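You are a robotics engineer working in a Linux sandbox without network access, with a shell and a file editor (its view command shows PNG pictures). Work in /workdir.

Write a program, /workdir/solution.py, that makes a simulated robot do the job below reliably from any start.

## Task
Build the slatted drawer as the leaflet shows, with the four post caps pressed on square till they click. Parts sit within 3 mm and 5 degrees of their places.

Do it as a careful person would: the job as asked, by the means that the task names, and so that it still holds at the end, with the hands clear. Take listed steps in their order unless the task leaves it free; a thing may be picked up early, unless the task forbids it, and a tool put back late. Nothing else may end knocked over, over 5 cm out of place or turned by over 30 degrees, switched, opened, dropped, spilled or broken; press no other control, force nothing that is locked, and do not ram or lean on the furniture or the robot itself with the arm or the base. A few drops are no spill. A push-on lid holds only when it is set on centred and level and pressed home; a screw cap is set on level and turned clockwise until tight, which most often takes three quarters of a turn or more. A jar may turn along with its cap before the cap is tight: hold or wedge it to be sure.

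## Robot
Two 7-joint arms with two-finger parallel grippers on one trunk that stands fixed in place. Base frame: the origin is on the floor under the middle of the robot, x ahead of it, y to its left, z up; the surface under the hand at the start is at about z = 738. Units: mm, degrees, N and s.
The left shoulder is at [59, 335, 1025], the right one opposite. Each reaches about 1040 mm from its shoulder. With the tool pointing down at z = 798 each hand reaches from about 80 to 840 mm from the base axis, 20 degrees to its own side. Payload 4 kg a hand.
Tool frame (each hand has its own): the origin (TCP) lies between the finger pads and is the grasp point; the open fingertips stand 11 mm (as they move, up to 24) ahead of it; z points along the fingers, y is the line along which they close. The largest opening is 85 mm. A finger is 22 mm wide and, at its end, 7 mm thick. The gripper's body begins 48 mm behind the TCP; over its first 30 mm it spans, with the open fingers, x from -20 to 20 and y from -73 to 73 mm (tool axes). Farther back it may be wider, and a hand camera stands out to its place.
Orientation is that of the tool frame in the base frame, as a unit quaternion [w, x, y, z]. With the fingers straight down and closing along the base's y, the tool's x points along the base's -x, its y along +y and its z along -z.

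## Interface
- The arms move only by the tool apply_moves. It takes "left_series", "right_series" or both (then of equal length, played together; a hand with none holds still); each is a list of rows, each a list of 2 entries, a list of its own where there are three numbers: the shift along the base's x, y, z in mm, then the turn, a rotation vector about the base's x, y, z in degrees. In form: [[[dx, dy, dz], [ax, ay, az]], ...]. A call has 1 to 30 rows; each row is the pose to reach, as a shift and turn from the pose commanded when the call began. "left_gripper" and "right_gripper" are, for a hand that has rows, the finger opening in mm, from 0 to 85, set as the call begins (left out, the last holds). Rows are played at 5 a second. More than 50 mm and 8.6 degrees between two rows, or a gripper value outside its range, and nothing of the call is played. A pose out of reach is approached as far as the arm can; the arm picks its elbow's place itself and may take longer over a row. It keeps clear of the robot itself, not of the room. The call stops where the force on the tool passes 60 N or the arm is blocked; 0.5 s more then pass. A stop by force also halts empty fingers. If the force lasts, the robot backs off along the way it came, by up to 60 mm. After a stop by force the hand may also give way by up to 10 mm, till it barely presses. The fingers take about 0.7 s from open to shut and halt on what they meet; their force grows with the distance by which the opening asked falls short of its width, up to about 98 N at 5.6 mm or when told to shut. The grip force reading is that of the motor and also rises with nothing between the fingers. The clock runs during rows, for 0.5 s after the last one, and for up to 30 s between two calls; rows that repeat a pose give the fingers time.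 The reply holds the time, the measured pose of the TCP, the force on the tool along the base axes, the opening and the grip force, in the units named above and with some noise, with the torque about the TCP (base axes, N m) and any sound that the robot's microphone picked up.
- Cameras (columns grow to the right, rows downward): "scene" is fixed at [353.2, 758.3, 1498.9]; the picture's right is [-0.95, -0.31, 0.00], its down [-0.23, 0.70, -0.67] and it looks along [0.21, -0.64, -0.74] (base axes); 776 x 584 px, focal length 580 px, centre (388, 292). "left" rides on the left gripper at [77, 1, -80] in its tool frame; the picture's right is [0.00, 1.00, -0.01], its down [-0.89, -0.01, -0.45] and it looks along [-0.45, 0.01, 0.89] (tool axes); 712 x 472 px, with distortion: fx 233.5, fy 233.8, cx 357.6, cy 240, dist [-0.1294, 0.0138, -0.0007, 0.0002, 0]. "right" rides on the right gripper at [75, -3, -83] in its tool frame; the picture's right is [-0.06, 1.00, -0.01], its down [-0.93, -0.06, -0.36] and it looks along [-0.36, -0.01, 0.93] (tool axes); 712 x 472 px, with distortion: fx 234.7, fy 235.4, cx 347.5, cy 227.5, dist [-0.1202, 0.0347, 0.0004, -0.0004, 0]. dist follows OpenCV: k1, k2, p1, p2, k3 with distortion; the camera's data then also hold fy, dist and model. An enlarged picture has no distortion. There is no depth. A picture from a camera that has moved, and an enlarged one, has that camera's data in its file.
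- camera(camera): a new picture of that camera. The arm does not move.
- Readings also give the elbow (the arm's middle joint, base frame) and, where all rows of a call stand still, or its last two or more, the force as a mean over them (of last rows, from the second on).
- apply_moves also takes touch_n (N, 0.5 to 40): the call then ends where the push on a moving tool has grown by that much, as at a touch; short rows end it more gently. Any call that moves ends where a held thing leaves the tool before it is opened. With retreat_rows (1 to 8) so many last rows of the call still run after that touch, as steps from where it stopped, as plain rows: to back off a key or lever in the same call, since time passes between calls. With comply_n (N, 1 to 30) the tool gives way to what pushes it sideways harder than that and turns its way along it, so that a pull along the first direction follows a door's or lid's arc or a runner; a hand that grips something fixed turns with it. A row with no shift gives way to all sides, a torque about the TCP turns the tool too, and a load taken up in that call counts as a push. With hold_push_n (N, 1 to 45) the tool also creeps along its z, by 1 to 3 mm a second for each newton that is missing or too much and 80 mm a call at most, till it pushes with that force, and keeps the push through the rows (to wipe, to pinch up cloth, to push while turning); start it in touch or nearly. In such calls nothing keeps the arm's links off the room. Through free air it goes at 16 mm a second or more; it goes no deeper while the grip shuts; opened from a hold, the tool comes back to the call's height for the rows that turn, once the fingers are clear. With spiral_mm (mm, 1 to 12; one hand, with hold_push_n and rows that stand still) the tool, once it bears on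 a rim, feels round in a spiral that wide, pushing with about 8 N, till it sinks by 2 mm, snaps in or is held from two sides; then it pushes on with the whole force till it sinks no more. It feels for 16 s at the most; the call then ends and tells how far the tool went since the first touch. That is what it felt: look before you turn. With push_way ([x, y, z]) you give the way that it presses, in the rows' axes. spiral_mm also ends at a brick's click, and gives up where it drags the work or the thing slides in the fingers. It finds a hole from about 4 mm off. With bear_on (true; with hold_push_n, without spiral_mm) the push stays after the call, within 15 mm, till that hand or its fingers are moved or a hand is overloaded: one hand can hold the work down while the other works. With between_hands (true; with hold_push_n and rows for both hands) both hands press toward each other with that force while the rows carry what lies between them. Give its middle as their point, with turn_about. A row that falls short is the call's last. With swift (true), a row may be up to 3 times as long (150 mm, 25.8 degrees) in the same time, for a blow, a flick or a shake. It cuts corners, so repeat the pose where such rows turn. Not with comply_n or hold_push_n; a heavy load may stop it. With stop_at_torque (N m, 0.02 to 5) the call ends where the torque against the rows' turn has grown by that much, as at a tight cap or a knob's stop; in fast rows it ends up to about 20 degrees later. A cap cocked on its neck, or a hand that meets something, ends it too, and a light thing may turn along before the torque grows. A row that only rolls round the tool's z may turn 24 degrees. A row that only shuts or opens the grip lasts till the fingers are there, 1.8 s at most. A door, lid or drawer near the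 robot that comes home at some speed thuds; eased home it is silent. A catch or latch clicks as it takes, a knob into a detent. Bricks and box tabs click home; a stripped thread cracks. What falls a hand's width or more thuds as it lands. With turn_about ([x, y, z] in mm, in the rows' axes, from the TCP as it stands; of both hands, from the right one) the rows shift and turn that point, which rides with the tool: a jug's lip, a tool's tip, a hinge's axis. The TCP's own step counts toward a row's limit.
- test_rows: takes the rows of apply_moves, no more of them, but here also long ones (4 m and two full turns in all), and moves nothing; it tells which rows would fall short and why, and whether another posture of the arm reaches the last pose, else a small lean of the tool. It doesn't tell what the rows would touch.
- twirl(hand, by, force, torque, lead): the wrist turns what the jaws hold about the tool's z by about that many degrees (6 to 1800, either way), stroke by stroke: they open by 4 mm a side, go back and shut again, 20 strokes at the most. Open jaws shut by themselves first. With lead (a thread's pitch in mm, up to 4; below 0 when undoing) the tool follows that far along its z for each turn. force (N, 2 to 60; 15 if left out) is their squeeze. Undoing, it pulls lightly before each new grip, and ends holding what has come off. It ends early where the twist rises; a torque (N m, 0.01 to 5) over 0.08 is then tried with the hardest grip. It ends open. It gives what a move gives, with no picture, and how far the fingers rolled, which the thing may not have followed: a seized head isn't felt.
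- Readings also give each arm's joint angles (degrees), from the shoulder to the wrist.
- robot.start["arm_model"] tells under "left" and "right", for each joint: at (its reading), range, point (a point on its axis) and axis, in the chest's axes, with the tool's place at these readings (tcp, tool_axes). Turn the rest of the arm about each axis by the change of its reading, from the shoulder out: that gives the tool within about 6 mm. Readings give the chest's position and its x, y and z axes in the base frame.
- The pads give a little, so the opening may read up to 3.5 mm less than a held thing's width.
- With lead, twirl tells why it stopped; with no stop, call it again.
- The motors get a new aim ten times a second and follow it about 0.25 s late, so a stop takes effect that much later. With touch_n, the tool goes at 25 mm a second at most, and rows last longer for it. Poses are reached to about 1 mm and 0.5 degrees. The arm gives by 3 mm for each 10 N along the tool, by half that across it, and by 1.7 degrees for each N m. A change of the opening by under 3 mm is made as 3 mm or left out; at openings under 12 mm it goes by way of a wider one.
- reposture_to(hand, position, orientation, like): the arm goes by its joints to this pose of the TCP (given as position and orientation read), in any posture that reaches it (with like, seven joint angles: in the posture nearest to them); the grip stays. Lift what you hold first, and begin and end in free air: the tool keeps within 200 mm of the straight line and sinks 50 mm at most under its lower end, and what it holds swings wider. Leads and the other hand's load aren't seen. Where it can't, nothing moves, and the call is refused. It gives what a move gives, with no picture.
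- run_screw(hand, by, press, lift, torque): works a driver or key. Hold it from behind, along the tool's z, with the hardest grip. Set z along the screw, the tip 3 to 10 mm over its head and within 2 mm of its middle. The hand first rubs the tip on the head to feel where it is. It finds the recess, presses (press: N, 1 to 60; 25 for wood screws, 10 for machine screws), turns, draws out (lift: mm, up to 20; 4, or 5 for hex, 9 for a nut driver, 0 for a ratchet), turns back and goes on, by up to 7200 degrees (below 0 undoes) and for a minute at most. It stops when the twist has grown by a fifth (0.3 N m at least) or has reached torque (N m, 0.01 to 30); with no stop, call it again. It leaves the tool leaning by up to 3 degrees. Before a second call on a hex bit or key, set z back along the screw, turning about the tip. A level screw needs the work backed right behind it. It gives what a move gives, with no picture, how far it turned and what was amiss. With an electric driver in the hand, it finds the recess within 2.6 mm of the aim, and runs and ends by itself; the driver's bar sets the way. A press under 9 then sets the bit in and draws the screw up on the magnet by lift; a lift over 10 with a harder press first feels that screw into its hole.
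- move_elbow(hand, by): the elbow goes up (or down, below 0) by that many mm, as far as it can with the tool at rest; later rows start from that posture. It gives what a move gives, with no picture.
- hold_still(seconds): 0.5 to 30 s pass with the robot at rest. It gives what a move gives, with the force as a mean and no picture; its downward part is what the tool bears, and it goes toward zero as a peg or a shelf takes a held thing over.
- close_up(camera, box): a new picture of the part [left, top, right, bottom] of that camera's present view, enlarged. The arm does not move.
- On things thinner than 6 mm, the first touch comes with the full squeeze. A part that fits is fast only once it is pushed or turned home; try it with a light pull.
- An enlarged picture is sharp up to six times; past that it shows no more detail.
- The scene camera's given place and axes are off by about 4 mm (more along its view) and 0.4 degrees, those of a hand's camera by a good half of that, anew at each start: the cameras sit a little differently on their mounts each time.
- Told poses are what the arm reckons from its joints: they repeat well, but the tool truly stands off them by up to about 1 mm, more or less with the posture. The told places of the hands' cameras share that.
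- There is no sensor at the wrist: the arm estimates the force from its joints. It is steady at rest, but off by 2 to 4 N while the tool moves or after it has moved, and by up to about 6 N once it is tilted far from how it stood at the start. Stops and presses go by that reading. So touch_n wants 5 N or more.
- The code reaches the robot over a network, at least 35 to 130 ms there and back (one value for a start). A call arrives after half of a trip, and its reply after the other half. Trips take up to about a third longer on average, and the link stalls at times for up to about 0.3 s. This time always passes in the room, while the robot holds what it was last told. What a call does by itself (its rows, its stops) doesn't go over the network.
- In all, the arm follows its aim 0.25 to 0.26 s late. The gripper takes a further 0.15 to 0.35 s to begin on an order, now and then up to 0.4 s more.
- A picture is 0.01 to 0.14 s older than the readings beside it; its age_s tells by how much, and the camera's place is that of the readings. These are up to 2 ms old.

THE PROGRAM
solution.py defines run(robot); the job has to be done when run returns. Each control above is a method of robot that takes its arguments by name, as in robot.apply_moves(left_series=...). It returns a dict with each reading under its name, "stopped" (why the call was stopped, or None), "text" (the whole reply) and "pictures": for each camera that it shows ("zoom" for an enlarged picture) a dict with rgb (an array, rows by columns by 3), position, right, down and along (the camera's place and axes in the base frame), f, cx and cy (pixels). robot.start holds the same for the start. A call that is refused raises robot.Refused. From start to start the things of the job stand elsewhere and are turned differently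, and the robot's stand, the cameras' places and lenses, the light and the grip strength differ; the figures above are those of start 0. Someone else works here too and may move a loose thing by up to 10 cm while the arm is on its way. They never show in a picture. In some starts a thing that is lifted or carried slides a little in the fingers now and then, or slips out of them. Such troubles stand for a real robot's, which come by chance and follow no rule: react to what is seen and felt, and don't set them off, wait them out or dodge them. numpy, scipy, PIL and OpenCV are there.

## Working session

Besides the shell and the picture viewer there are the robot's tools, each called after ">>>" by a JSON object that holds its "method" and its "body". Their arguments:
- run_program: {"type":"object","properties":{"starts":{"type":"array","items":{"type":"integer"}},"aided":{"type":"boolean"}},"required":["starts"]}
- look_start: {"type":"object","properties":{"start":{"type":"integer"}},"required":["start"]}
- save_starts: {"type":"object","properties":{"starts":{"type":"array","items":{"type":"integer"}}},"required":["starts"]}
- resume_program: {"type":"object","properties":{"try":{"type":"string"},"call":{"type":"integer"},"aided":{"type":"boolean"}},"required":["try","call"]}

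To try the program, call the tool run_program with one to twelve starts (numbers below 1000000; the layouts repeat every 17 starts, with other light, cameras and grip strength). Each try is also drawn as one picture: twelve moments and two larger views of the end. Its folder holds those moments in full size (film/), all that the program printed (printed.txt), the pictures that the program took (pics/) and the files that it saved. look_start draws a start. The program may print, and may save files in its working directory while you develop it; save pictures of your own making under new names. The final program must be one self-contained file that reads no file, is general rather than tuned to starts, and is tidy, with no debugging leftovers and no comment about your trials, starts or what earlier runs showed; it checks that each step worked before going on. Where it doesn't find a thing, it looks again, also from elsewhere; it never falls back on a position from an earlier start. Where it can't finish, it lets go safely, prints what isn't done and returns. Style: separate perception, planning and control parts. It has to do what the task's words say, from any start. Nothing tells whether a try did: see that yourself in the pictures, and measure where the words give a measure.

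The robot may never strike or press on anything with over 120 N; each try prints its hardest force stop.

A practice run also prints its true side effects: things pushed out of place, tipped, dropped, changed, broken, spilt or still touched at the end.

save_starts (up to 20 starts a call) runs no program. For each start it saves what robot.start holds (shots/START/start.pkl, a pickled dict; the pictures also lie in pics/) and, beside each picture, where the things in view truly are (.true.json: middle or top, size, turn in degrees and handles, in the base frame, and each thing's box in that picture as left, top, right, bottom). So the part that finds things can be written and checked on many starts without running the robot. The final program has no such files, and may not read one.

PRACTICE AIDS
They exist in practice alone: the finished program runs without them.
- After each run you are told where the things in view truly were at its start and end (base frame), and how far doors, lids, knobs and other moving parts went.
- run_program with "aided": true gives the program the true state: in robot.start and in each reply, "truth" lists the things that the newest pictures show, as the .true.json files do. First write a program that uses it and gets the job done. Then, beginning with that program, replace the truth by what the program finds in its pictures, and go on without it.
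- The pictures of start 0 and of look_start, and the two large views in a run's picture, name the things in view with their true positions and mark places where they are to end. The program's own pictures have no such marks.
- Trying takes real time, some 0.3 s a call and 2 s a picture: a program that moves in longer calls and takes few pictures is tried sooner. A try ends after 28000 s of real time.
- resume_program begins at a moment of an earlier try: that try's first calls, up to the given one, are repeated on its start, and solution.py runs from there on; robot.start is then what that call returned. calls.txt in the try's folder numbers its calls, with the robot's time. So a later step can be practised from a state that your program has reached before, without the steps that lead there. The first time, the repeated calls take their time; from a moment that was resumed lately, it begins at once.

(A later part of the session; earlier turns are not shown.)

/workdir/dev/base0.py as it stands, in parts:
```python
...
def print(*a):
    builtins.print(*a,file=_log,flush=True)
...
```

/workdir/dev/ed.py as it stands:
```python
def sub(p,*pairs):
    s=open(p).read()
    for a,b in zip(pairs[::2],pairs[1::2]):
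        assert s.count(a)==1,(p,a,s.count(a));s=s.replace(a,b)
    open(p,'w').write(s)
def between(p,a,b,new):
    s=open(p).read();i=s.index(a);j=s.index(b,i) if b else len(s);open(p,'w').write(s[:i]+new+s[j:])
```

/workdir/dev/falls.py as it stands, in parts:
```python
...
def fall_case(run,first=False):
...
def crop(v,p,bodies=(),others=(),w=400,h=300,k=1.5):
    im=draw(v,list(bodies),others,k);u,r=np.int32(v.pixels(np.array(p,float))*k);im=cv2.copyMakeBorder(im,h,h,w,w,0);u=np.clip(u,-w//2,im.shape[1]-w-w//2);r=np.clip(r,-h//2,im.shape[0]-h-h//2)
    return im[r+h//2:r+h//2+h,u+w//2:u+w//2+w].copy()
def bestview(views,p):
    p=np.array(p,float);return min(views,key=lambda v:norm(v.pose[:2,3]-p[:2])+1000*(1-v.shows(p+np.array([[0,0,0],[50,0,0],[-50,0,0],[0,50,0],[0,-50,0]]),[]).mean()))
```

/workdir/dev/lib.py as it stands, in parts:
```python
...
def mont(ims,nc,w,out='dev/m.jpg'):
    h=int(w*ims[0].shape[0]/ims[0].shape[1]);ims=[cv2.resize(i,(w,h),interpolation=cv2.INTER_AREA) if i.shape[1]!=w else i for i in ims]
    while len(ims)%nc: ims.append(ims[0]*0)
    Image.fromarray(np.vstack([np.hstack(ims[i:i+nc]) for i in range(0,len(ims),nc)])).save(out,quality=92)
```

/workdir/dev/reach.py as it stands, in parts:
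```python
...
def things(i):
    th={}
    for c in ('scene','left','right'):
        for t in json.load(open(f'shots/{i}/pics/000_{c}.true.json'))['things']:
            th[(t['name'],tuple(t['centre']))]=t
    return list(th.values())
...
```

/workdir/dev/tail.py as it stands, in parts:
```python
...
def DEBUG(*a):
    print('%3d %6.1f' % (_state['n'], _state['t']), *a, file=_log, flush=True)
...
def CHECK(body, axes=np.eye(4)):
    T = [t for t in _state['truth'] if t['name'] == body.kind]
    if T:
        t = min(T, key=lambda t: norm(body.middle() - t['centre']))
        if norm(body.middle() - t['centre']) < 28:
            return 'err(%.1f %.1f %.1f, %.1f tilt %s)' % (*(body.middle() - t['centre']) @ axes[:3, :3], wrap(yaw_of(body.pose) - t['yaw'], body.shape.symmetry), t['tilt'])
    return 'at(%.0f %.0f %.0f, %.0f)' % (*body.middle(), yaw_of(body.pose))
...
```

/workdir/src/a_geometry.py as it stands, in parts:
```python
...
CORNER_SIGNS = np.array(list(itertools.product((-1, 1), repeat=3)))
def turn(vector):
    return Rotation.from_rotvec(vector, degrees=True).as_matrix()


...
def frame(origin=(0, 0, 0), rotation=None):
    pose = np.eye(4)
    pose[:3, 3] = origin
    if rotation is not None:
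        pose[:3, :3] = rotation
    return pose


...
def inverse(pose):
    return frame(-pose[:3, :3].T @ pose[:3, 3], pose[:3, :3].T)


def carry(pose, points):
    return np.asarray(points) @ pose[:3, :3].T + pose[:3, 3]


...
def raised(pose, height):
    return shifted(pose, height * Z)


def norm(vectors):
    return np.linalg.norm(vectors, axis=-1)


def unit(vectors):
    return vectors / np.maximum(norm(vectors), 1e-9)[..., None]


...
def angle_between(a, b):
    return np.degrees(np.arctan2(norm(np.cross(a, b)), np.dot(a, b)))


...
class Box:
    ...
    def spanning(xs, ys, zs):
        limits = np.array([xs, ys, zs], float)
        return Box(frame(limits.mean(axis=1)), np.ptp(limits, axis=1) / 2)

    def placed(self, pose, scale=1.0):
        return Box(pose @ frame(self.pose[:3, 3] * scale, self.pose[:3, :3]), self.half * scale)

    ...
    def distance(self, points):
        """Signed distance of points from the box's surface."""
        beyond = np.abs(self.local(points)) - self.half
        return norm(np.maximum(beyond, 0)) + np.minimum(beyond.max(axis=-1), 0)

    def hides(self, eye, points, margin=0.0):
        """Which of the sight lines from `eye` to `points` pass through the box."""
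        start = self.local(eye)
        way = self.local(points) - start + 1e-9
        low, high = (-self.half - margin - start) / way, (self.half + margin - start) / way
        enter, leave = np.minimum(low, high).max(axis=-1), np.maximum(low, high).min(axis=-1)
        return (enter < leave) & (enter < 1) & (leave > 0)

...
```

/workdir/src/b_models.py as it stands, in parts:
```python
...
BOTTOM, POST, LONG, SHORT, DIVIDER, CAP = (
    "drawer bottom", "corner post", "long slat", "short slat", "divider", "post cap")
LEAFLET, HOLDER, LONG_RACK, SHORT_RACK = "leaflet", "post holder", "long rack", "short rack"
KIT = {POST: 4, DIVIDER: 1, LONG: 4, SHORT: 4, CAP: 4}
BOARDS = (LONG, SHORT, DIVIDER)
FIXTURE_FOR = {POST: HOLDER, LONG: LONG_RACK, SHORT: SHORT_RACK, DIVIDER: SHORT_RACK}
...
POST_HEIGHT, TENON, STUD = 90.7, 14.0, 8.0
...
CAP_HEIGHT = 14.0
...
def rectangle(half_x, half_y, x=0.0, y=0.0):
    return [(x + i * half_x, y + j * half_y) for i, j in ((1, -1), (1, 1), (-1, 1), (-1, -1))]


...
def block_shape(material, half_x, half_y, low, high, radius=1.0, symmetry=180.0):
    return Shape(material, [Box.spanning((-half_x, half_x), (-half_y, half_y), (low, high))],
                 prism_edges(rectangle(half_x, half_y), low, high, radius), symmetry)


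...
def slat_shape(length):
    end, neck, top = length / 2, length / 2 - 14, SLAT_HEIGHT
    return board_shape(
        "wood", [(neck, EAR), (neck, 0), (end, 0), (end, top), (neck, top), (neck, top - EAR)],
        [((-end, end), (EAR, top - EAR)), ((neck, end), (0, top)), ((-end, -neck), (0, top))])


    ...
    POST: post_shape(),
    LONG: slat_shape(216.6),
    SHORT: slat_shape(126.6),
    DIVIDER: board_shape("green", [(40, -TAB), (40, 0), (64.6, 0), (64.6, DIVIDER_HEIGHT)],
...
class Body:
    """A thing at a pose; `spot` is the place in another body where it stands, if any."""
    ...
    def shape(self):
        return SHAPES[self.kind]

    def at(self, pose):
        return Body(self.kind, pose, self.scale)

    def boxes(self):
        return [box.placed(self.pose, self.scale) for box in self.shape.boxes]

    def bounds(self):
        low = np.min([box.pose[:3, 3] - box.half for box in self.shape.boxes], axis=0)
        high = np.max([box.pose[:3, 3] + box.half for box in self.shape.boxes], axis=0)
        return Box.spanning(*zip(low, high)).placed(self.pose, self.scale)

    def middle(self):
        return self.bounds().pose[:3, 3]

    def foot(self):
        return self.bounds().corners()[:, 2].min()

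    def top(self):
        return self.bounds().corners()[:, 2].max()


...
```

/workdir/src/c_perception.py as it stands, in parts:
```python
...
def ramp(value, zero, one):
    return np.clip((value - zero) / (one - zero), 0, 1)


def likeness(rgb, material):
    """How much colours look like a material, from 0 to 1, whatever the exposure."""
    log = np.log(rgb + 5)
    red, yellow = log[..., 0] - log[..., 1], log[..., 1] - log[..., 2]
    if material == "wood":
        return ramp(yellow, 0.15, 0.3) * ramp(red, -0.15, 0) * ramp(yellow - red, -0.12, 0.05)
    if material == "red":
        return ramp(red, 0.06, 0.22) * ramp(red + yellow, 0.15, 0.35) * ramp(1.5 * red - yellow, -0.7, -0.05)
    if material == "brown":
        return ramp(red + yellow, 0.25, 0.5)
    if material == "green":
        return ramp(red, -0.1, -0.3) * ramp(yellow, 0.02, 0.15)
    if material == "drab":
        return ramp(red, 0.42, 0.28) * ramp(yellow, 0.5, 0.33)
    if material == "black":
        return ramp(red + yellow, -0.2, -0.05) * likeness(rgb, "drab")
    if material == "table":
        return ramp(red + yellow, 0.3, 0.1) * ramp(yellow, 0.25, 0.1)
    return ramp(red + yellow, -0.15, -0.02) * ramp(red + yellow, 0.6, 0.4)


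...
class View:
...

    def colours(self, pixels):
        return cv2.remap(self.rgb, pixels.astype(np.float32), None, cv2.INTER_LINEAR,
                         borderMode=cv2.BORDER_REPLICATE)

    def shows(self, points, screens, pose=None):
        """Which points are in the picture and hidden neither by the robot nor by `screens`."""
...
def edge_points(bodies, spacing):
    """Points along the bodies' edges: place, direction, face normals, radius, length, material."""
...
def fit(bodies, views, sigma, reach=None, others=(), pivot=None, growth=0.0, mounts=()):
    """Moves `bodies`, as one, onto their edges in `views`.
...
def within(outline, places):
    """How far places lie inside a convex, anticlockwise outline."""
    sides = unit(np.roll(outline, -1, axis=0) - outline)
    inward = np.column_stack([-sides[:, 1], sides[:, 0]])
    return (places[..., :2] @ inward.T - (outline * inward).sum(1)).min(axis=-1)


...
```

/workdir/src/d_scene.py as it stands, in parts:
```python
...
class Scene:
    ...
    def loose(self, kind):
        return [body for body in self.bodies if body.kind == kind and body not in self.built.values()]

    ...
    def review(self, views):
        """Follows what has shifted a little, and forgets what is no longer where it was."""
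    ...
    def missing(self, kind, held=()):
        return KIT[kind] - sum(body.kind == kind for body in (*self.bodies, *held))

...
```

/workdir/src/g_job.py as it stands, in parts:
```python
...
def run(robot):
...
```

View /workdir/dev/m.jpg

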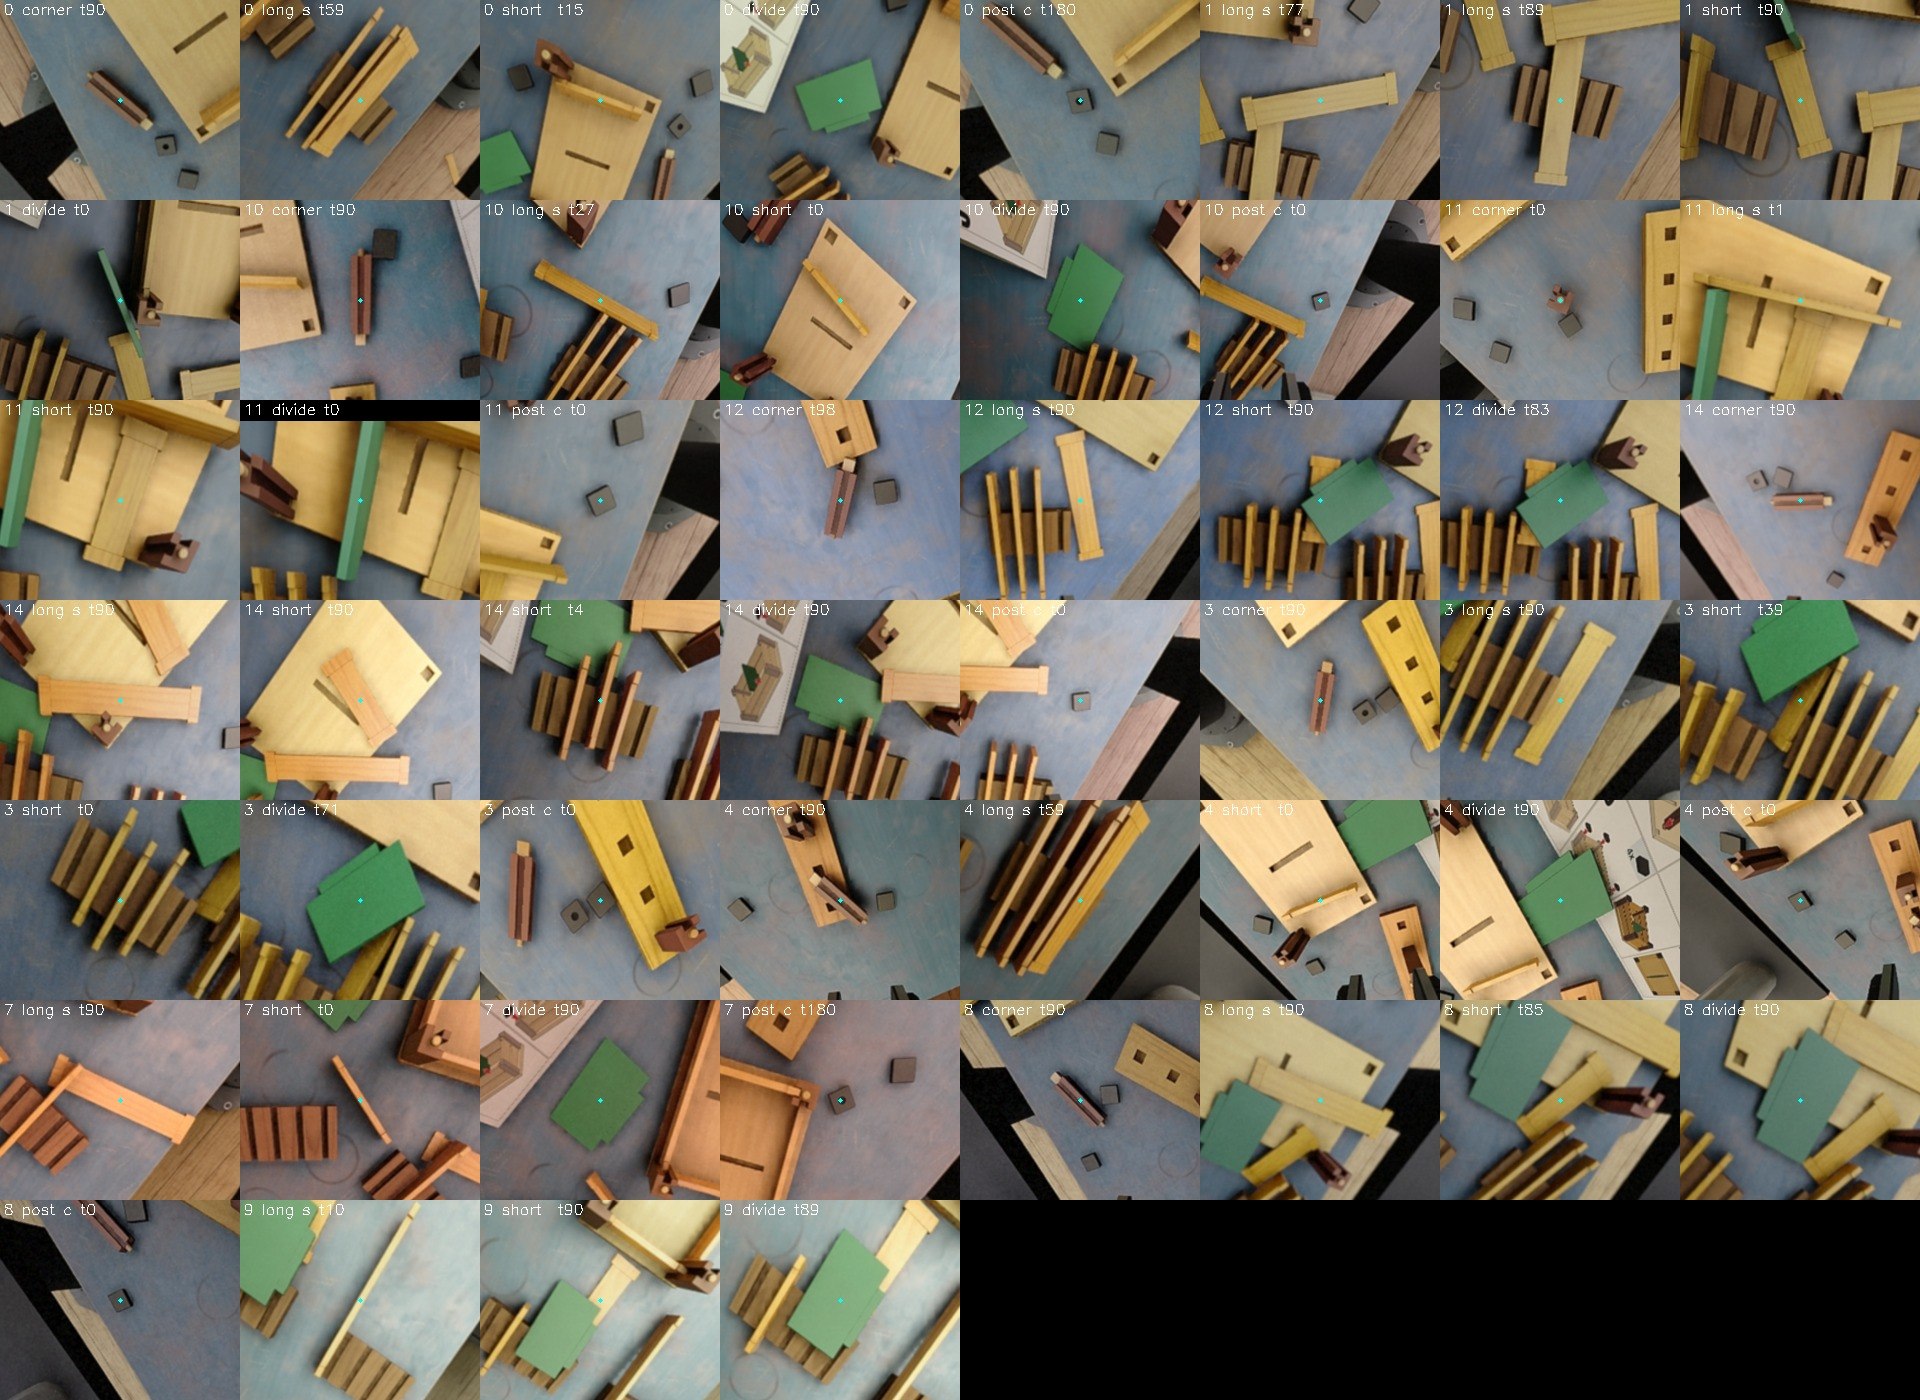

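```bash
cd /workdir && python3 - <<'EOF'
exec(open('dev/ed.py').read())
sub('src/b_models.py','''LEAFLET, HOLDER, LONG_RACK, SHORT_RACK = "leaflet", "post holder", "long rack", "short rack"
''','''LEAFLET, HOLDER, LONG_RACK, SHORT_RACK = "leaflet", "post holder", "long rack", "short rack"
POST_FOOT = "post's tenon"
''','''    LONG: slat_shape(216.6),
''','''    POST_FOOT: block_shape("pale", 7, 7, -TENON, 2),
    LONG: slat_shape(216.6),
''','''    def middle(self):
''','''    def core(self):
        """The box that is left without tenon, stud, tab and ears."""
        box = Box.spanning((-13, 13), (-13, 13), (0, POST_HEIGHT)) if self.kind == POST else self.shape.boxes[0]
        return box.placed(self.pose, self.scale)

    def turned(self, vector):
        """The same thing, turned about the middle of its core."""
        core = self.core().pose
        return self.at(core @ frame(rotation=turn(vector)) @ inverse(core) @ self.pose)

    def tilt(self):
        return angle_between(self.pose[:3, 2], Z)

    def middle(self):
''')
sub('src/c_perception.py','''    if material == "brown":
''','''    if material == "pale":
        return ramp(red + yellow, 0.1, 0.3)
    if material == "brown":
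''')
open('src/c_strays.py','w').write('''

# ---- Finding a part that has fallen, however it lies ---------------------------------

class EdgeMap:
    """The edges in a view that border on a material and belong to no known body."""

    def __init__(self, view, material, known):
        self.view = view
        self.like = likeness(view.rgb, material).astype(np.float32)
        down, right = np.gradient(np.log(view.rgb + 20), axis=(0, 1))
        doubled = ((right + 1j * down) ** 2).sum(axis=2)    # twice the angle: either polarity counts
        points = edge_points(known, 1.5)[0][:, :3]
        points = points[view.shows(points, [box for body in known for box in body.boxes()])]
        fresh = np.ones_like(self.like)
        fresh[tuple(np.rint(view.pixels(points)).astype(int).T[::-1])] = 0.1
        grid = np.stack(np.meshgrid(*map(np.arange, view.size)), axis=-1)
        weight = cv2.dilate(self.like, np.ones((5, 5))) * cv2.erode(fresh, np.ones((5, 5))) * view.free(grid)
        edges = weight * doubled / (np.abs(doubled) + 0.05 ** 2)
        self.edges = sum(part * cv2.GaussianBlur((edges / part).real, (0, 0), 1.2) for part in (1, 1j))

    def along(self, values, starts, ends):
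        """The mean of `values` along lines between pixels."""
        pixels = np.linspace(starts, ends, 13)[1::2]
        columns, rows = np.moveaxis(np.clip(np.rint(pixels), 0, self.view.size - 1).astype(int), -1, 0)
        return values[rows, columns].mean(axis=0)

    def strength(self, starts, ends):
        """How well lines between pixels lie on edges."""
        way = (ends - starts) @ (1, 1j) + 1e-6
        return -(self.along(self.edges, starts, ends) * np.conj(way) / way).real

    def segments(self, count):
        """The most striking straight edges, as pairs of pixels."""
        found = [cv2.createLineSegmentDetector().detect(np.uint8(image))[0]
                 for image in (self.view.rgb[..., 0], 100 * self.like)]
        pairs = np.vstack([np.zeros((1, 1, 4)), *(lines for lines in found if lines is not None)]).reshape(-1, 2, 2)
        merit = (self.strength(pairs[:, 0], pairs[:, 1]) - 0.15) * norm(pairs[:, 1] - pairs[:, 0])
        return [pairs[k] for k in np.argsort(-merit)[:count] if merit[k] > 2]


def lines_in_space(maps, table, outline):
    """Straight edges over the table on which several views agree, the clearest first."""
    heights = table + np.array(list(itertools.product(range(0, 150, 3), repeat=2)))
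    lines = []
    for source in maps:
        pose = source.view.pose
        for pixels in source.segments(8):
            rays = np.column_stack([(pixels - source.view.centre) / source.view.focal, (1, 1)]) @ pose[:3, :3].T
            ends = pose[:3, 3] + rays * ((heights - pose[2, 3]) / np.minimum(rays[:, 2], -0.1))[..., None]
            ends = ends[within(outline, ends.mean(axis=1)) > 0]
            if len(ends):
                scores = sum(np.maximum(other.strength(*other.view.pixels(ends.swapaxes(0, 1))), 0) ** 2
                             for other in maps)
                best = ends[np.argmax(scores)]
                lines.append((scores.max() * norm(best[1] - best[0]) ** 0.5, best))
    return [line for _, line in sorted(lines, key=lambda pair: -pair[0])]


def poses_on_line(half, line):
    """Poses of a box that has one of its edges on `line`."""
    way, length = unit(line[1] - line[0]), norm(line[1] - line[0])
    sides = turn(np.outer(range(0, 360, 10), way)) @ unit(np.cross(way, Z) + 1e-6 * X)
    poses = []
    for axis, sign in itertools.product(np.flatnonzero(half > max(10, length / 2 - 15)), (1, -1)):
        slack = int(max(0, half[axis] - length / 2) / 4) + 1
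        for side, slide in itertools.product(sides, range(-slack, slack + 1)):
            rotation = np.roll([sign * way, side, np.cross(sign * way, side)], axis, axis=0).T
            poses.append(frame(line.mean(axis=0) + (4 * slide - sign * half[axis]) * way + rotation @ half, rotation))
    return np.array(poses).reshape(-1, 4, 4)


def outline_scores(half, poses, maps):
    """How well the outline of a box at each of `poses` lies on edges and encloses its material."""
    corners = (CORNER_SIGNS * half) @ poses[:, :3, :3].swapaxes(1, 2) + poses[:, None, :3, 3]
    first, second = np.nonzero(np.triu(CORNER_SIGNS @ CORNER_SIGNS.T == 1))
    faces = (CORNER_SIGNS[first] + CORNER_SIGNS[second]) / 2
    scores = []
    for edge_map in maps:
        eye = np.einsum("nij,ni->nj", poses[:, :3, :3], edge_map.view.pose[:3, 3] - poses[:, :3, 3])
        pixels = edge_map.view.pixels(corners)
        starts, ends = pixels[:, first], pixels[:, second]
        weight = ((faces * eye[:, None] > half).sum(axis=2) == 1) * norm(ends - starts) ** 0.5 + 1e-9
        filled = edge_map.along(edge_map.like, pixels[:, :4], pixels[:, :3:-1]).mean(axis=1)
        scores.append(filled * np.average(edge_map.strength(starts, ends), axis=1, weights=weight))
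    return np.sort(scores, axis=0)[-6:].mean(axis=0)


def fit_stray(part, views, others, doubt=3.0):
    """Fits a part that may lie in any way. Returns it as it is seen, and the support for that."""
    bodies = [part, replace(part, kind=POST_FOOT)] if part.kind == POST else [part]
    result = fit(bodies, views, doubt * np.array([1, 1, 1, 2, 2, 2]), None, others, part.core().pose)
    return part.at(result.motion @ part.pose), result.support


def right_way_round(part, views, others):
    """Of the ways in which a part fills its core, the one that is seen."""
    choices = [part, part.turned(180 * X)]
    if part.kind in (POST, DIVIDER):
        choices = [choice.turned(yaw * Z) for choice in choices for yaw in range(0, 360, 90 if part.kind == POST else 360)]
        fits = [fit_stray(choice, views, others, 1.0) for choice in choices]
        DEBUG("  way round", np.round([support for _, support in fits], 2))
        return max(fits, key=lambda pair: pair[1])[0]
    part = min(choices, key=Body.tilt)
    return part.turned(180 * X) if part.kind == CAP and hole_on_top(part, views) else part


def hole_on_top(cap, views):
    """Whether the face that is taken for a cap's top has the dark hole, rather than its underside."""
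    darkness = []
    for level in (CAP_HEIGHT + 0.5, -0.5):
        spots = np.array([[(x, y, level) for x, y in rectangle(half, half)] for half in (1.2, 7)])
        spots, ratios = carry(cap.pose, spots * cap.scale), []
        for view in views:
            sight = unit(view.pose[:3, 3] - spots[0, 0])
            if abs(sight @ cap.pose[:3, 2]) > 0.35 and view.shows(spots, cap.boxes()).all():
                middle, rim = np.log(view.colours(view.pixels(spots)) + 5).mean(axis=(1, 2))
                ratios.append(rim - middle)
        darkness.append(np.median(ratios) if ratios else 0.15)
    DEBUG("  hole", np.round(darkness, 2))
    return darkness[0] > darkness[1]


def find_stray(model, views, known, table, outline):
    """Finds a part like `model` that lies anyhow on the table or on the `known` things."""
    maps = [EdgeMap(view, model.shape.material, known) for view in views]
    core, guesses = model.core(), []
    for line in lines_in_space(maps, table, outline)[:24]:
        poses = poses_on_line(core.half, line)
        free = poses[:, 2, 3] - np.abs(poses[:, 2, :3]) @ core.half > table - 6
        for box in (box for body in known for box in body.boxes()):
            free &= box.distance(poses[:, :3, 3]) > 0
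        if free.any():
            scores = outline_scores(core.half, poses[free], maps)
            guesses.append((scores.max(), poses[free][np.argmax(scores)]))
    best, best_merit = None, 0.0
    for score, pose in sorted(guesses, key=lambda guess: -guess[0])[:8]:
        part, support = fit_stray(model.at(pose @ inverse(core.pose)), views, known)
        clear = outline_scores(core.half, part.core().pose[None], maps)[0]
        DEBUG("  stray", model.kind, round(score, 2), round(clear, 2), round(support, 2), round(part.tilt()), CHECK(part))
        if support * clear > best_merit:
            best, best_merit = part, support * clear
    return best and right_way_round(best, views, known)
''')
EOF
cat > dev/t18.py <<'EOF'
# the stray finder on recorded falls
exec(open('/workdir/dev/falls.py').read())
from multiprocessing import Pool
def one(run):
    global DEBUG
    L=[];DEBUG=lambda *a:L.append(a)
    c=fall_case(run,0 if run[:3]!='015' else False);out=[];ims=[];found=[]
    if not c: return out,ims,None
    S,views,lost=c;S.review(views)
    for kind in (DIVIDER,LONG,SHORT,POST,CAP):
        n=S.missing(kind)
        for k in range(n+1):
            L.clear();t0=time.process_time();p=find_stray(Body(kind,np.eye(4),S.scale),views,S.bodies,S.table,S.outline)
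            st=[l for l in L if l[0]=='  stray'];b=max(st,key=lambda l:l[3]*l[4]) if st else [0]*7
            out.append('%s %s %s %.0fs rank %s %s %s'%(run,kind,'NONE' if k==n else '',time.process_time()-t0,st and st.index(b),' '.join(map(str,b[2:5])),p and '%d %s'%(p.tilt(),CHECK(p)))+' '.join(str(l[1]) for l in L if l[0] in('  way round','  hole')))
            if p and k<n:
                im=crop(bestview(views,p.middle()),p.middle(),[p]+[replace(p,kind=POST_FOOT)]*(kind==POST),S.bodies,w=240,h=200,k=1.1);cv2.putText(im,'%s %s'%(run[9:],kind[:6]),(3,14),0,.5,(255,255,255),1);ims.append(im)
                S.bodies.append(p);found.append(p)
    return out,ims,(run,S.table,S.scale,S.outline,[(b.kind,b.pose,b.spot and (b.spot.kind,b.base and S.bodies.index(b.base),b.spot.local,b.spot.depth),b in S.built.values(),b in found) for b in S.bodies])
runs=[r[5:] for p in sys.argv[1:] for r in sorted(glob.glob('runs/'+p))]
with Pool(2) as P: R=P.map(one,runs,1)
O=sum((r[0] for r in R),[]);print('\n'.join(o for o in O if 'NONE' not in o))
for k in KIT: print('absent',k,sorted([tuple(map(float,o.split('rank ')[1].split()[2:4])) for o in O if k+' NONE' in o],key=lambda t:-t[0]*t[1])[:5])
mont(sum((r[1] for r in R),[]),8,240);pickle.dump([r[2] for r in R if r[2]],open('/tmp/strays.pkl','wb'))
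EOF
time OMP_NUM_THREADS=1 python3 dev/t18.py '015*' 014_start108 011_start2 011_start5
```

```text
015_start0 divider  4s rank 0 0.66 0.67 0.65 90 err(1.0 0.5 -0.2, -0.3 tilt 90)[0.65 0.96]
015_start0 long slat  4s rank 1 0.2 0.21 0.65 27 at(314 128 751, 81)
015_start0 long slat  5s rank 0 0.2 0.19 0.63 32 at(265 -146 751, 80)
015_start0 short slat  4s rank 0 0.38 0.44 0.92 15 err(0.0 0.5 -0.3, -0.2 tilt 15)
015_start0 corner post  4s rank 2 0.52 0.52 0.86 89 err(-0.0 0.5 0.4, -0.1 tilt 90)[0.86 0.81 0.66 0.73 0.79 0.74 0.92 0.94]
015_start0 post cap  2s rank [] 0 0 0 None
015_start1 divider  5s rank 1 0.31 0.33 0.75 0 err(-0.5 0.2 -1.2, -0.1 tilt 0)[0.74 0.95]
015_start1 long slat  3s rank 3 0.58 0.6 0.91 76 err(-0.8 -0.4 0.5, -0.1 tilt 77)
015_start1 long slat  4s rank 0 0.43 0.39 0.55 8 at(530 153 741, 111)
015_start1 short slat  2s rank 0 0.4 0.4 0.96 89 err(-0.6 0.1 -0.1, -0.5 tilt 90)
015_start1 post cap  2s rank [] 0 0 0 None
015_start10 divider  4s rank 2 0.49 0.5 0.71 85 err(0.6 0.2 1.9, -0.1 tilt 90)[0.71 0.94]
015_start10 long slat  4s rank 0 0.63 0.66 0.95 27 err(-0.3 0.3 0.5, 0.5 tilt 27)
015_start10 short slat  3s rank 3 0.56 0.58 0.94 0 err(0.7 0.2 -0.8, -0.4 tilt 0)
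015_start10 corner post  3s rank 0 0.15 0.17 0.47 88 at(354 -142 738, 10)[0.47 0.5  0.58 0.53 0.54 0.59 0.49 0.48]
015_start10 post cap  2s rank [] 0 0 0 None
015_start11 divider  5s rank 2 0.39 0.45 0.87 0 err(-0.4 -0.2 -0.2, 0.0 tilt 0)[0.87 0.64]
015_start11 long slat  4s rank 0 0.49 0.5 0.86 1 err(-0.1 -0.6 0.3, 0.2 tilt 1)
015_start11 short slat  3s rank 0 0.42 0.43 0.84 88 err(2.5 -0.5 6.4, 2.3 tilt 90)
015_start11 corner post  2s rank [] 0 0 0 None
015_start11 post cap  2s rank [] 0 0 0 None
015_start12 divider  4s rank 2 0.47 0.51 0.7 83 err(-1.8 0.5 0.2, -0.5 tilt 83)[0.7  0.93]
015_start12 long slat  4s rank 0 0.62 0.62 0.93 79 err(-1.2 0.2 2.2, 0.2 tilt 90)
015_start12 short slat  3s rank 0 0.29 0.28 0.53 41 at(809 -676 752, 174)
015_start12 corner post  4s rank 1 0.1 0.09 0.63 77 at(715 389 763, 176)[0.63 0.5  0.54 0.6  0.59 0.54 0.53 0.61]
015_start12 post cap  2s rank [] 0 0 0 None
015_start14 divider  5s rank 0 0.35 0.35 0.81 90 err(0.2 0.3 -0.5, 0.2 tilt 90)[0.81 0.65]
015_start14 long slat  4s rank 0 0.48 0.5 0.92 89 err(0.3 -0.6 1.5, 0.2 tilt 90)
015_start14 short slat  3s rank 0 0.32 0.34 0.51 42 at(923 -619 742, -180)
015_start14 corner post  3s rank 0 0.47 0.52 0.81 89 err(0.2 -0.2 0.7, -177.4 tilt 90)[0.81 0.79 0.83 0.84 0.91 0.89 0.86 0.9 ]
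015_start14 post cap  2s rank [] 0 0 0 None
015_start14 post cap  2s rank [] 0 0 0 None
015_start14 post cap  2s rank [] 0 0 0 None
015_start3 divider  4s rank 2 0.57 0.59 0.74 70 err(-0.1 0.1 -0.7, -0.3 tilt 71)[0.74 0.9 ]
015_start3 long slat  3s rank 0 0.66 0.66 0.94 87 err(0.8 0.0 -0.1, 0.2 tilt 90)
015_start3 short slat  2s rank 0 0.33 0.33 0.59 1 at(313 98 763, 99)
015_start3 corner post  4s rank 2 0.57 0.58 0.91 89 err(0.6 -0.3 -0.6, 165.7 tilt 90)[0.91 0.93 0.95 0.93 0.83 0.88 0.87 0.82]
015_start3 post cap  2s rank [] 0 0 0 None
015_start3 post cap  2s rank [] 0 0 0 None
015_start4 divider  5s rank 0 0.41 0.41 0.68 90 err(-0.6 -0.1 -1.3, 0.1 tilt 90)[0.68 0.87]
015_start4 long slat  3s rank 0 0.44 0.45 0.98 59 err(0.5 -0.8 0.8, -0.3 tilt 59)
015_start4 short slat  2s rank 0 0.15 0.15 0.15 74 err(-21.4 4.6 -6.9, -0.4 tilt 0)
015_start4 corner post  5s rank 2 0.23 0.25 0.65 89 at(424 213 785, 175)[0.64 0.57 0.55 0.61 0.62 0.55 0.58 0.66]
015_start4 post cap  2s rank [] 0 0 0 None
015_start7 divider  4s rank 6 0.57 0.59 0.64 89 err(-0.5 -0.2 -0.6, -0.2 tilt 90)[0.65 0.98]
015_start7 long slat  3s rank 6 0.54 0.57 0.92 89 err(-1.3 -0.7 0.5, 0.0 tilt 90)
015_start7 short slat  3s rank 0 0.64 0.64 0.95 0 err(-1.1 -0.9 0.6, 0.2 tilt 0)
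015_start7 post cap  2s rank [] 0 0 0 None
015_start8 divider  5s rank 0 0.49 0.47 0.69 92 err(-1.3 -0.3 0.0, 0.5 tilt 90)[0.69 0.89]
015_start8 long slat  4s rank 0 0.27 0.25 0.52 75 at(358 165 764, -113)
015_start8 short slat  3s rank 1 0.23 0.23 0.67 45 at(208 235 729, -90)
015_start8 corner post  4s rank 5 0.32 0.38 0.93 90 err(-0.6 0.6 0.2, -172.1 tilt 90)[0.92 0.74 0.78 0.93 0.86 0.73 0.67 0.82]
015_start8 post cap  2s rank [] 0 0 0 None
015_start9 divider  4s rank 3 0.49 0.52 0.97 89 err(-0.4 0.1 -1.5, 0.4 tilt 89)[0.97 0.65]
015_start9 long slat  3s rank 0 0.37 0.35 0.68 20 at(515 82 745, -97)
015_start9 short slat  2s rank 0 0.23 0.26 0.55 8 at(325 115 753, 85)
015_start9 post cap  2s rank [] 0 0 0 None
014_start108 corner post  4s rank 0 0.5 0.51 0.8 90 err(0.4 -0.3 -0.1, 172.0 tilt 90)[0.8  0.73 0.56 0.6  0.67 0.63 0.82 0.89]
011_start2 corner post  3s rank 6 0.13 0.14 0.63 95 at(339 498 768, 9)[0.63 0.65 0.67 0.67 0.65 0.66 0.64 0.61]
011_start5 corner post  4s rank 1 0.22 0.23 0.62 86 at(414 473 768, -21)[0.63 0.62 0.59 0.59 0.58 0.58 0.63 0.61]
absent corner post [(0.37, 0.84), (0.28, 0.54), (0.29, 0.43), (0.22, 0.55), (0.2, 0.58)]
absent divider [(0.16, 0.97), (0.12, 0.95), (0.13, 0.84), (0.05, 0.46), (0.02, 0.22)]
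absent long slat [(0.39, 0.92), (0.4, 0.59), (0.33, 0.6), (0.32, 0.59), (0.29, 0.65)]
absent short slat [(0.47, 0.91), (0.33, 0.67), (0.35, 0.59), (0.3, 0.66), (0.28, 0.62)]
absent post cap [(0.0, 0.0), (0.0, 0.0), (0.0, 0.0), (0.0, 0.0), (0.0, 0.0)]
real	4m4.968s
user	7m56.003s
sys	0m1.300s
```

```bash
cd /workdir && python3 - <<'EOF'
exec(open('dev/ed.py').read())
between('src/c_strays.py','class EdgeMap','    def along','''class EdgeMap:
    """The edges in a view that lie over the table, border on a material and are of no known body."""

    def __init__(self, view, material, scene):
        self.view, eye = view, view.pose[:3, 3]
        grid = np.stack(np.meshgrid(*map(np.arange, view.size)), axis=-1)
        ground = view.at_height(grid[::4, ::4], scene.table)
        wanted = within(scene.outline, ground) > 15
        for leaflet in scene.loose(LEAFLET):
            wanted &= ~leaflet.bounds().hides(eye, ground)
        wanted = cv2.resize(np.float32(wanted), view.size.tolist()) * view.free(grid)
        self.like = np.float32(wanted * likeness(view.rgb, material))

        points = edge_points(scene.bodies, 1.5)[0][:, :3]
        points = points[view.shows(points, [box for body in scene.bodies for box in body.boxes()])]
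        fresh = np.ones_like(self.like)
        fresh[tuple(np.rint(view.pixels(points)).astype(int).T[::-1])] = 0.1
        weight = wanted * cv2.dilate(self.like, np.ones((5, 5))) * cv2.erode(fresh, np.ones((5, 5)))
        down, right = np.gradient(np.log(view.rgb + 20), axis=(0, 1))
        doubled = ((right + 1j * down) ** 2).sum(axis=2)    # at twice the angle, either polarity counts
        edges = weight * doubled / (np.abs(doubled) + 0.05 ** 2)
        self.edges = sum(part * cv2.GaussianBlur((edges / part).real, (0, 0), 1.2) for part in (1, 1j))

''')
between('src/c_strays.py','    def segments','def poses_on_line','''    def segments(self, count):
        """The clearest straight edges, as pairs of pixels."""
        found = [cv2.createLineSegmentDetector().detect(np.uint8(image))[0]
                 for image in (self.view.rgb[..., 0], 100 * self.like)]
        pairs = np.vstack([np.zeros((1, 1, 4)), *(some for some in found if some is not None)]).reshape(-1, 2, 2)
        merit = (self.strength(pairs[:, 0], pairs[:, 1]) - 0.15) * norm(pairs[:, 1] - pairs[:, 0])
        return [pairs[k] for k in np.argsort(-merit)[:count] if merit[k] > 2]


def lines_in_space(maps, table, longest):
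    """Straight edges over the table on which several views agree, the clearest first."""
    heights = table + np.array(list(itertools.product(range(0, 150, 3), repeat=2)))
    found, lines = [], []
    for source in maps:
        for pixels in source.segments(20):
            ends = source.view.at_height(pixels, heights)
            ends = ends[norm(ends[:, 1] - ends[:, 0]) < longest]
            if len(ends):
                strengths = [other.strength(*other.view.pixels(ends.swapaxes(0, 1))) for other in maps]
                scores = np.sort(strengths, axis=0)[-6:].mean(axis=0)
                best = ends[np.argmax(scores)]
                found.append((scores.max() * norm(best[1] - best[0]) ** 0.5, best))
    for _, line in sorted(found, key=lambda pair: -pair[0]):
        if all(min(norm(line - old).max(), norm(line[::-1] - old).max()) > 8 for old in lines):
            lines.append(line)
    return lines


''')
between('src/c_strays.py','def fit_stray','def right_way_round','''def fit_stray(part, views, others, doubt=(3, 3, 3, 6, 6, 6)):
    """Fits a part that may lie in any way. Returns it as it is seen, and the support for that."""
    bodies = [part, replace(part, kind=POST_FOOT)] if part.kind == POST else [part]
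    result = fit(bodies, views, doubt, None, others, frame(part.middle()))
    return part.at(result.motion @ part.pose), result.support


def laid_level(part, views, others, table):
    """The part lying level on what is under it, unless the pictures speak against that."""
    part, support = fit_stray(part, views, others)
    up = max(np.vstack([part.pose[:3, :3].T, -part.pose[:3, :3].T]), key=lambda axis: axis[2])
    level = part.turned(part.pose[:3, :3].T @ unit(np.cross(up, Z)) * angle_between(up, Z))
    tops = [other.top() for other in others if other.bounds().distance(level.middle()) < level.top() - level.foot()]
    floor = min([table, *tops], key=lambda height: abs(height - level.foot()))
    level.pose = raised(level.pose, floor - level.foot())
    level, level_support = fit_stray(level, views, others, (3, 3, 0, 0, 0, 3))
    DEBUG("  level", np.round([support, level_support], 2))
    return (level, level_support) if level_support > support - 0.04 else (part, support)


''')
between('src/c_strays.py','def find_stray',None,'''def find_stray(model, views, scene):
    """Finds a part like `model` that lies anyhow on the table or on the known things."""
    maps = [EdgeMap(view, model.shape.material, scene) for view in views]
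    core, guesses = model.core(), []
    inner = np.array(list(itertools.product((-0.7, 0, 0.7), repeat=3))) * (core.half - 4)
    for line in lines_in_space(maps, scene.table, 2 * core.half.max() + 20)[:60]:
        poses = poses_on_line(core.half, line)
        points = inner @ poses[:, :3, :3].swapaxes(1, 2) + poses[:, None, :3, 3]
        free = points[..., 2] > scene.table
        for body in scene.bodies:
            if body.bounds().distance(line).min() < 2 * norm(core.half):
                free &= body.core().distance(points) > -1
        poses = poses[free.all(axis=1)]
        if len(poses):
            scores = outline_scores(core.half, poses, maps)
            guesses.append((scores.max(), poses[np.argmax(scores)]))
    best, best_merit = None, 0.0
    for score, pose in sorted(guesses, key=lambda guess: -guess[0])[:8]:
        part, support = fit_stray(model.at(pose @ inverse(core.pose)), views, scene.bodies)
        clear = outline_scores(core.half, part.core().pose[None], maps)[0]
        DEBUG("  stray", model.kind, round(score, 2), round(clear, 2), round(support, 2), round(part.tilt()), CHECK(part))
        if support * clear > best_merit:
            best, best_merit = part, support * clear
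    if best is None:
        return None
    best, support = laid_level(right_way_round(best, views, scene.bodies), views, scene.bodies, scene.table)
    return best if support > 0.0 else None
''')
sub('src/c_strays.py','fit_stray(choice, views, others, 1.0)','fit_stray(choice, views, others)')
sub('src/c_perception.py','''    def colours(self''','''    def at_height(self, pixels, heights):
        """Where the sight lines through `pixels` come down to `heights`."""
        pose, flat = self.pose, (pixels - self.centre) / self.focal
        rays = flat @ pose[:3, :2].T + pose[:3, 2]
        return pose[:3, 3] + rays * ((heights - pose[2, 3]) / np.minimum(rays[..., 2], -0.01))[..., None]

    def colours(self''')
sub('dev/t18.py','views,S.bodies,S.table,S.outline)','views,S)',"('  way round','  hole')","('  way round','  hole','  level')","for k in range(n+1):","for k in range(n+bool(os.environ.get('N'))):")
EOF
time OMP_NUM_THREADS=1 python3 dev/t18.py '015*' 014_start108 011_start2 011_start5 | grep -v "divider" | cut -c10-
```

```text
0 long slat  9s rank 5 0.23 0.23 0.98 59 err(0.9 0.0 1.8, 0.3 tilt 59)[0.98 0.52]
0 long slat  9s rank 2 0.24 0.24 0.67 26 at(337 207 763, 78)[0.68 0.27]
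0 short slat  7s rank 5 0.38 0.44 0.92 15 err(-0.0 0.5 -0.3, -0.2 tilt 15)[0.92 0.71]
0 corner post  6s rank 4 0.51 0.52 0.86 89 err(-0.2 0.4 0.4, 0.1 tilt 90)[0.86 0.81 0.66 0.73 0.79 0.74 0.92 0.94] [0.94 0.94]
0 post cap  5s rank 0 0.51 0.53 0.97 179 err(0.1 0.8 0.5, 0.7 tilt 180)[1.89 0.15] [0.97 0.97]
1 long slat  11s rank 7 0.54 0.57 0.91 77 err(-0.8 -0.4 0.6, -0.1 tilt 77)[0.91 0.69]
1 long slat  12s rank 3 0.33 0.33 0.93 89 err(-1.5 2.0 -0.7, 0.4 tilt 89)[0.93 0.48]
1 short slat  7s rank 7 0.37 0.4 0.95 89 err(-0.5 0.3 0.0, -0.5 tilt 90)[0.95 0.96]
1 post cap  4s rank 0 0.64 0.65 0.95 0 at(680 -23 744, -115)[-0.01  0.15] [0.95 0.94]
10 long slat  13s rank 0 0.62 0.65 0.95 27 err(-0.3 0.3 0.5, 0.5 tilt 27)[0.95 0.56]
10 short slat  8s rank 5 0.5 0.58 0.94 0 err(0.8 0.2 -1.1, -0.4 tilt 0)[0.93 0.92]
10 corner post  6s rank 2 0.53 0.55 0.97 89 err(-0.0 0.6 -0.2, -179.8 tilt 90)[0.97 0.84 0.86 0.97 0.9  0.81 0.77 0.87] [0.97 0.97]
10 post cap  4s rank 0 0.52 0.55 0.97 0 err(0.0 0.0 0.2, 0.4 tilt 0)[0.   0.15] [0.97 0.97]
11 long slat  15s rank 0 0.47 0.49 0.86 1 err(-0.1 -0.6 0.3, 0.2 tilt 1)[0.86 0.8 ]
11 short slat  8s rank 4 0.41 0.41 0.88 89 err(-0.7 0.3 -1.1, 0.2 tilt 90)[0.88 0.87]
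11 corner post  7s rank 7 0.51 0.58 0.95 0 err(-0.0 0.2 0.3, 0.2 tilt 0)[0.95 0.84 0.66 0.76 0.7  0.62 0.77 0.86] [0.95 0.95]
11 post cap  5s rank 0 0.59 0.6 0.99 0 err(-0.1 0.0 -0.2, 0.3 tilt 0)[0.01 0.15] [0.99 0.99]
12 long slat  10s rank 0 0.6 0.59 0.93 89 err(-1.4 0.5 -0.4, 0.2 tilt 90)[0.93 0.95]
12 short slat  8s rank 2 0.18 0.19 0.57 0 err(-2.5 -0.4 16.7, -0.2 tilt 0)[0.6  0.63]
12 corner post  6s rank 0 0.38 0.38 0.88 97 err(0.2 0.5 0.7, 90.1 tilt 98)[0.88 0.88 0.9  0.9  0.84 0.84 0.81 0.8 ] [0.9  0.83]
12 post cap  5s rank 1 0.46 0.44 0.98 0 at(451 54 764, -66)[-0.    0.15] [0.97 0.98]
14 long slat  13s rank 0 0.5 0.49 0.92 90 err(-0.0 -0.2 -0.9, 0.2 tilt 90)[0.91 0.92]
14 short slat  9s rank 3 0.37 0.4 0.88 90 err(-0.7 0.9 -0.9, -0.5 tilt 90)[0.89 0.87]
14 corner post  6s rank 5 0.48 0.52 0.89 90 err(0.2 -0.3 0.7, -177.4 tilt 90)[0.89 0.86 0.9  0.91 0.84 0.81 0.79 0.83] [0.91 0.91]
14 post cap  5s rank 0 0.57 0.58 0.99 0 err(-0.3 0.2 0.2, 0.1 tilt 0)[0.   0.15] [0.98 0.98]
14 post cap  5s rank 1 0.51 0.55 0.99 179 at(368 -101 738, -2)[1.58 0.15] [0.99 0.99]
14 post cap  5s rank 5 0.43 0.52 0.95 0 at(411 -113 738, 44)[-0.    0.15] [0.95 0.94]
3 long slat  8s rank 2 0.65 0.65 0.94 89 err(0.9 -0.0 0.3, 0.3 tilt 90)[0.94 0.94]
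3 short slat  7s rank 6 0.29 0.31 0.63 21 at(352 -93 760, 99)[0.63 0.55]
3 corner post  6s rank 4 0.53 0.58 0.93 90 err(0.8 -0.1 0.3, 90.5 tilt 90)[0.93 0.91 0.93 0.95 0.88 0.87 0.82 0.84] [0.95 0.94]
3 post cap  4s rank 0 0.55 0.55 0.97 179 at(533 -199 754, 97)[1.7  0.15] [0.97 0.96]
3 post cap  5s rank 0 0.3 0.31 0.96 0 err(0.5 -0.1 0.3, 0.7 tilt 0)[-0.01  0.15] [0.96 0.95]
4 long slat  13s rank 1 0.45 0.44 0.98 59 err(0.5 -0.8 0.9, -0.3 tilt 59)[0.98 0.45]
4 short slat  8s rank 0 0.52 0.53 0.95 0 err(-0.2 -0.8 -2.4, 0.5 tilt 0)[0.95 0.94]
4 corner post  8s rank 1 0.25 0.17 0.74 91 at(366 168 780, 174)[0.74 0.64 0.63 0.74 0.66 0.6  0.61 0.67] [0.74 0.62]
4 post cap  5s rank 5 0.35 0.55 0.99 0 err(-0.2 -0.4 0.2, 0.2 tilt 0)[0.   0.15] [0.99 0.99]
7 long slat  12s rank 0 0.44 0.42 0.92 90 err(-1.4 -0.6 0.0, 0.1 tilt 90)[0.92 0.92]
7 short slat  8s rank 5 0.59 0.65 0.95 0 err(-1.1 -0.8 0.4, 0.2 tilt 0)[0.95 0.95]
7 post cap  5s rank 0 0.51 0.52 0.97 179 err(-0.3 -0.6 -0.1, -0.0 tilt 180)[1.5  0.15] [0.97 0.97]
8 long slat  10s rank 6 0.42 0.47 0.89 89 err(-2.6 0.0 -0.5, -0.5 tilt 90)[0.88 0.89]
8 short slat  8s rank 1 0.49 0.52 0.82 74 err(-1.0 1.0 3.3, -0.1 tilt 85)[0.82 0.6 ]
8 corner post  7s rank 3 0.36 0.37 0.91 89 err(-0.5 0.6 0.5, -89.7 tilt 90)[0.92 0.74 0.78 0.93 0.86 0.73 0.67 0.82] [0.93 0.93]
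8 post cap  4s rank 2 0.31 0.42 0.97 0 err(-0.2 0.6 0.4, 0.3 tilt 0)[-0.    0.15] [0.97 0.97]
9 long slat  11s rank 4 0.35 0.39 0.97 9 err(-0.2 -0.1 -1.3, -0.2 tilt 10)[0.97 0.62]
9 short slat  8s rank 0 0.35 0.32 0.68 0 at(512 80 758, -96)[0.52 0.75]
9 post cap  5s rank 0 0.51 0.57 0.98 89 at(458 -47 751, 111)[0.15 0.26] [0.98 0.98]
108 corner post  6s rank 2 0.49 0.5 0.82 89 err(0.4 -0.3 0.0, 89.8 tilt 90)[0.82 0.89 0.67 0.63 0.56 0.6  0.8  0.73] [0.89 0.89]
2 corner post  6s rank 2 0.08 0.1 0.5 90 at(256 244 749, -165)[0.48 0.48 0.47 0.48 0.47 0.45 0.46 0.47] [0.48 0.54]
5 corner post  5s rank 7 0.3 0.35 0.85 90 err(1.4 -0.8 0.6, 89.0 tilt 90)[0.85 0.84 0.87 0.88 0.82 0.81 0.75 0.77] [0.89 0.88]
rner post []
ng slat []
ort slat []
st cap []
real	4m11.465s
user	8m17.595s
sys	0m0.957s
```

```bash
cd /workdir && cat > /tmp/a.py <<'EOF'
exec(open('/workdir/dev/falls.py').read())
ims=[]
for run,f in (('015_start4',False),('011_start2',0)):
    S,views,lost=fall_case(run,f);S.review(views);t=[t for t in lost if t['name']==POST][0];print(t,[b.kind for b in S.bodies if b.kind not in KIT],within(S.outline,np.array(t['centre'])))
    for v in sorted(views,key=lambda v:norm(v.pose[:2,3]-t['centre'][:2]))[:3]:
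        m=EdgeMap(v,'red',S);ims.append(crop(v,t['centre'],w=300,h=240,k=1.5))
        rgb=v.rgb;seg=m.segments(20);v.rgb=np.dstack([m.like*200,np.abs(m.edges)*255,0*m.like]).astype('f4')
        for a,b in seg: cv2.line(v.rgb,np.int32(a),np.int32(b),(0,0,255),1)
        ims.append(crop(v,t['centre'],w=300,h=240,k=1.5));v.rgb=rgb
mont(ims,6,300)
EOF
OMP_NUM_THREADS=1 python3 /tmp/a.py
```

```text
{'name': 'corner post', 'centre': [471.0, -435.0, 778.0], 'size': [28.0, 28.0, 119.0], 'yaw': 18.0, 'tilt': 90, 'foot_top_z': [764.0, 791.0]} ['drawer bottom', 'leaflet', 'post holder', 'long rack', 'short rack'] 301.0
{'name': 'corner post', 'centre': [440.0, 519.0, 1021.0], 'size': [28.0, 28.0, 120.0], 'yaw': 0.0, 'tilt': 0, 'foot_top_z': [961.0, 1081.0]} ['drawer bottom', 'leaflet', 'post holder', 'long rack', 'short rack'] 270.0
```

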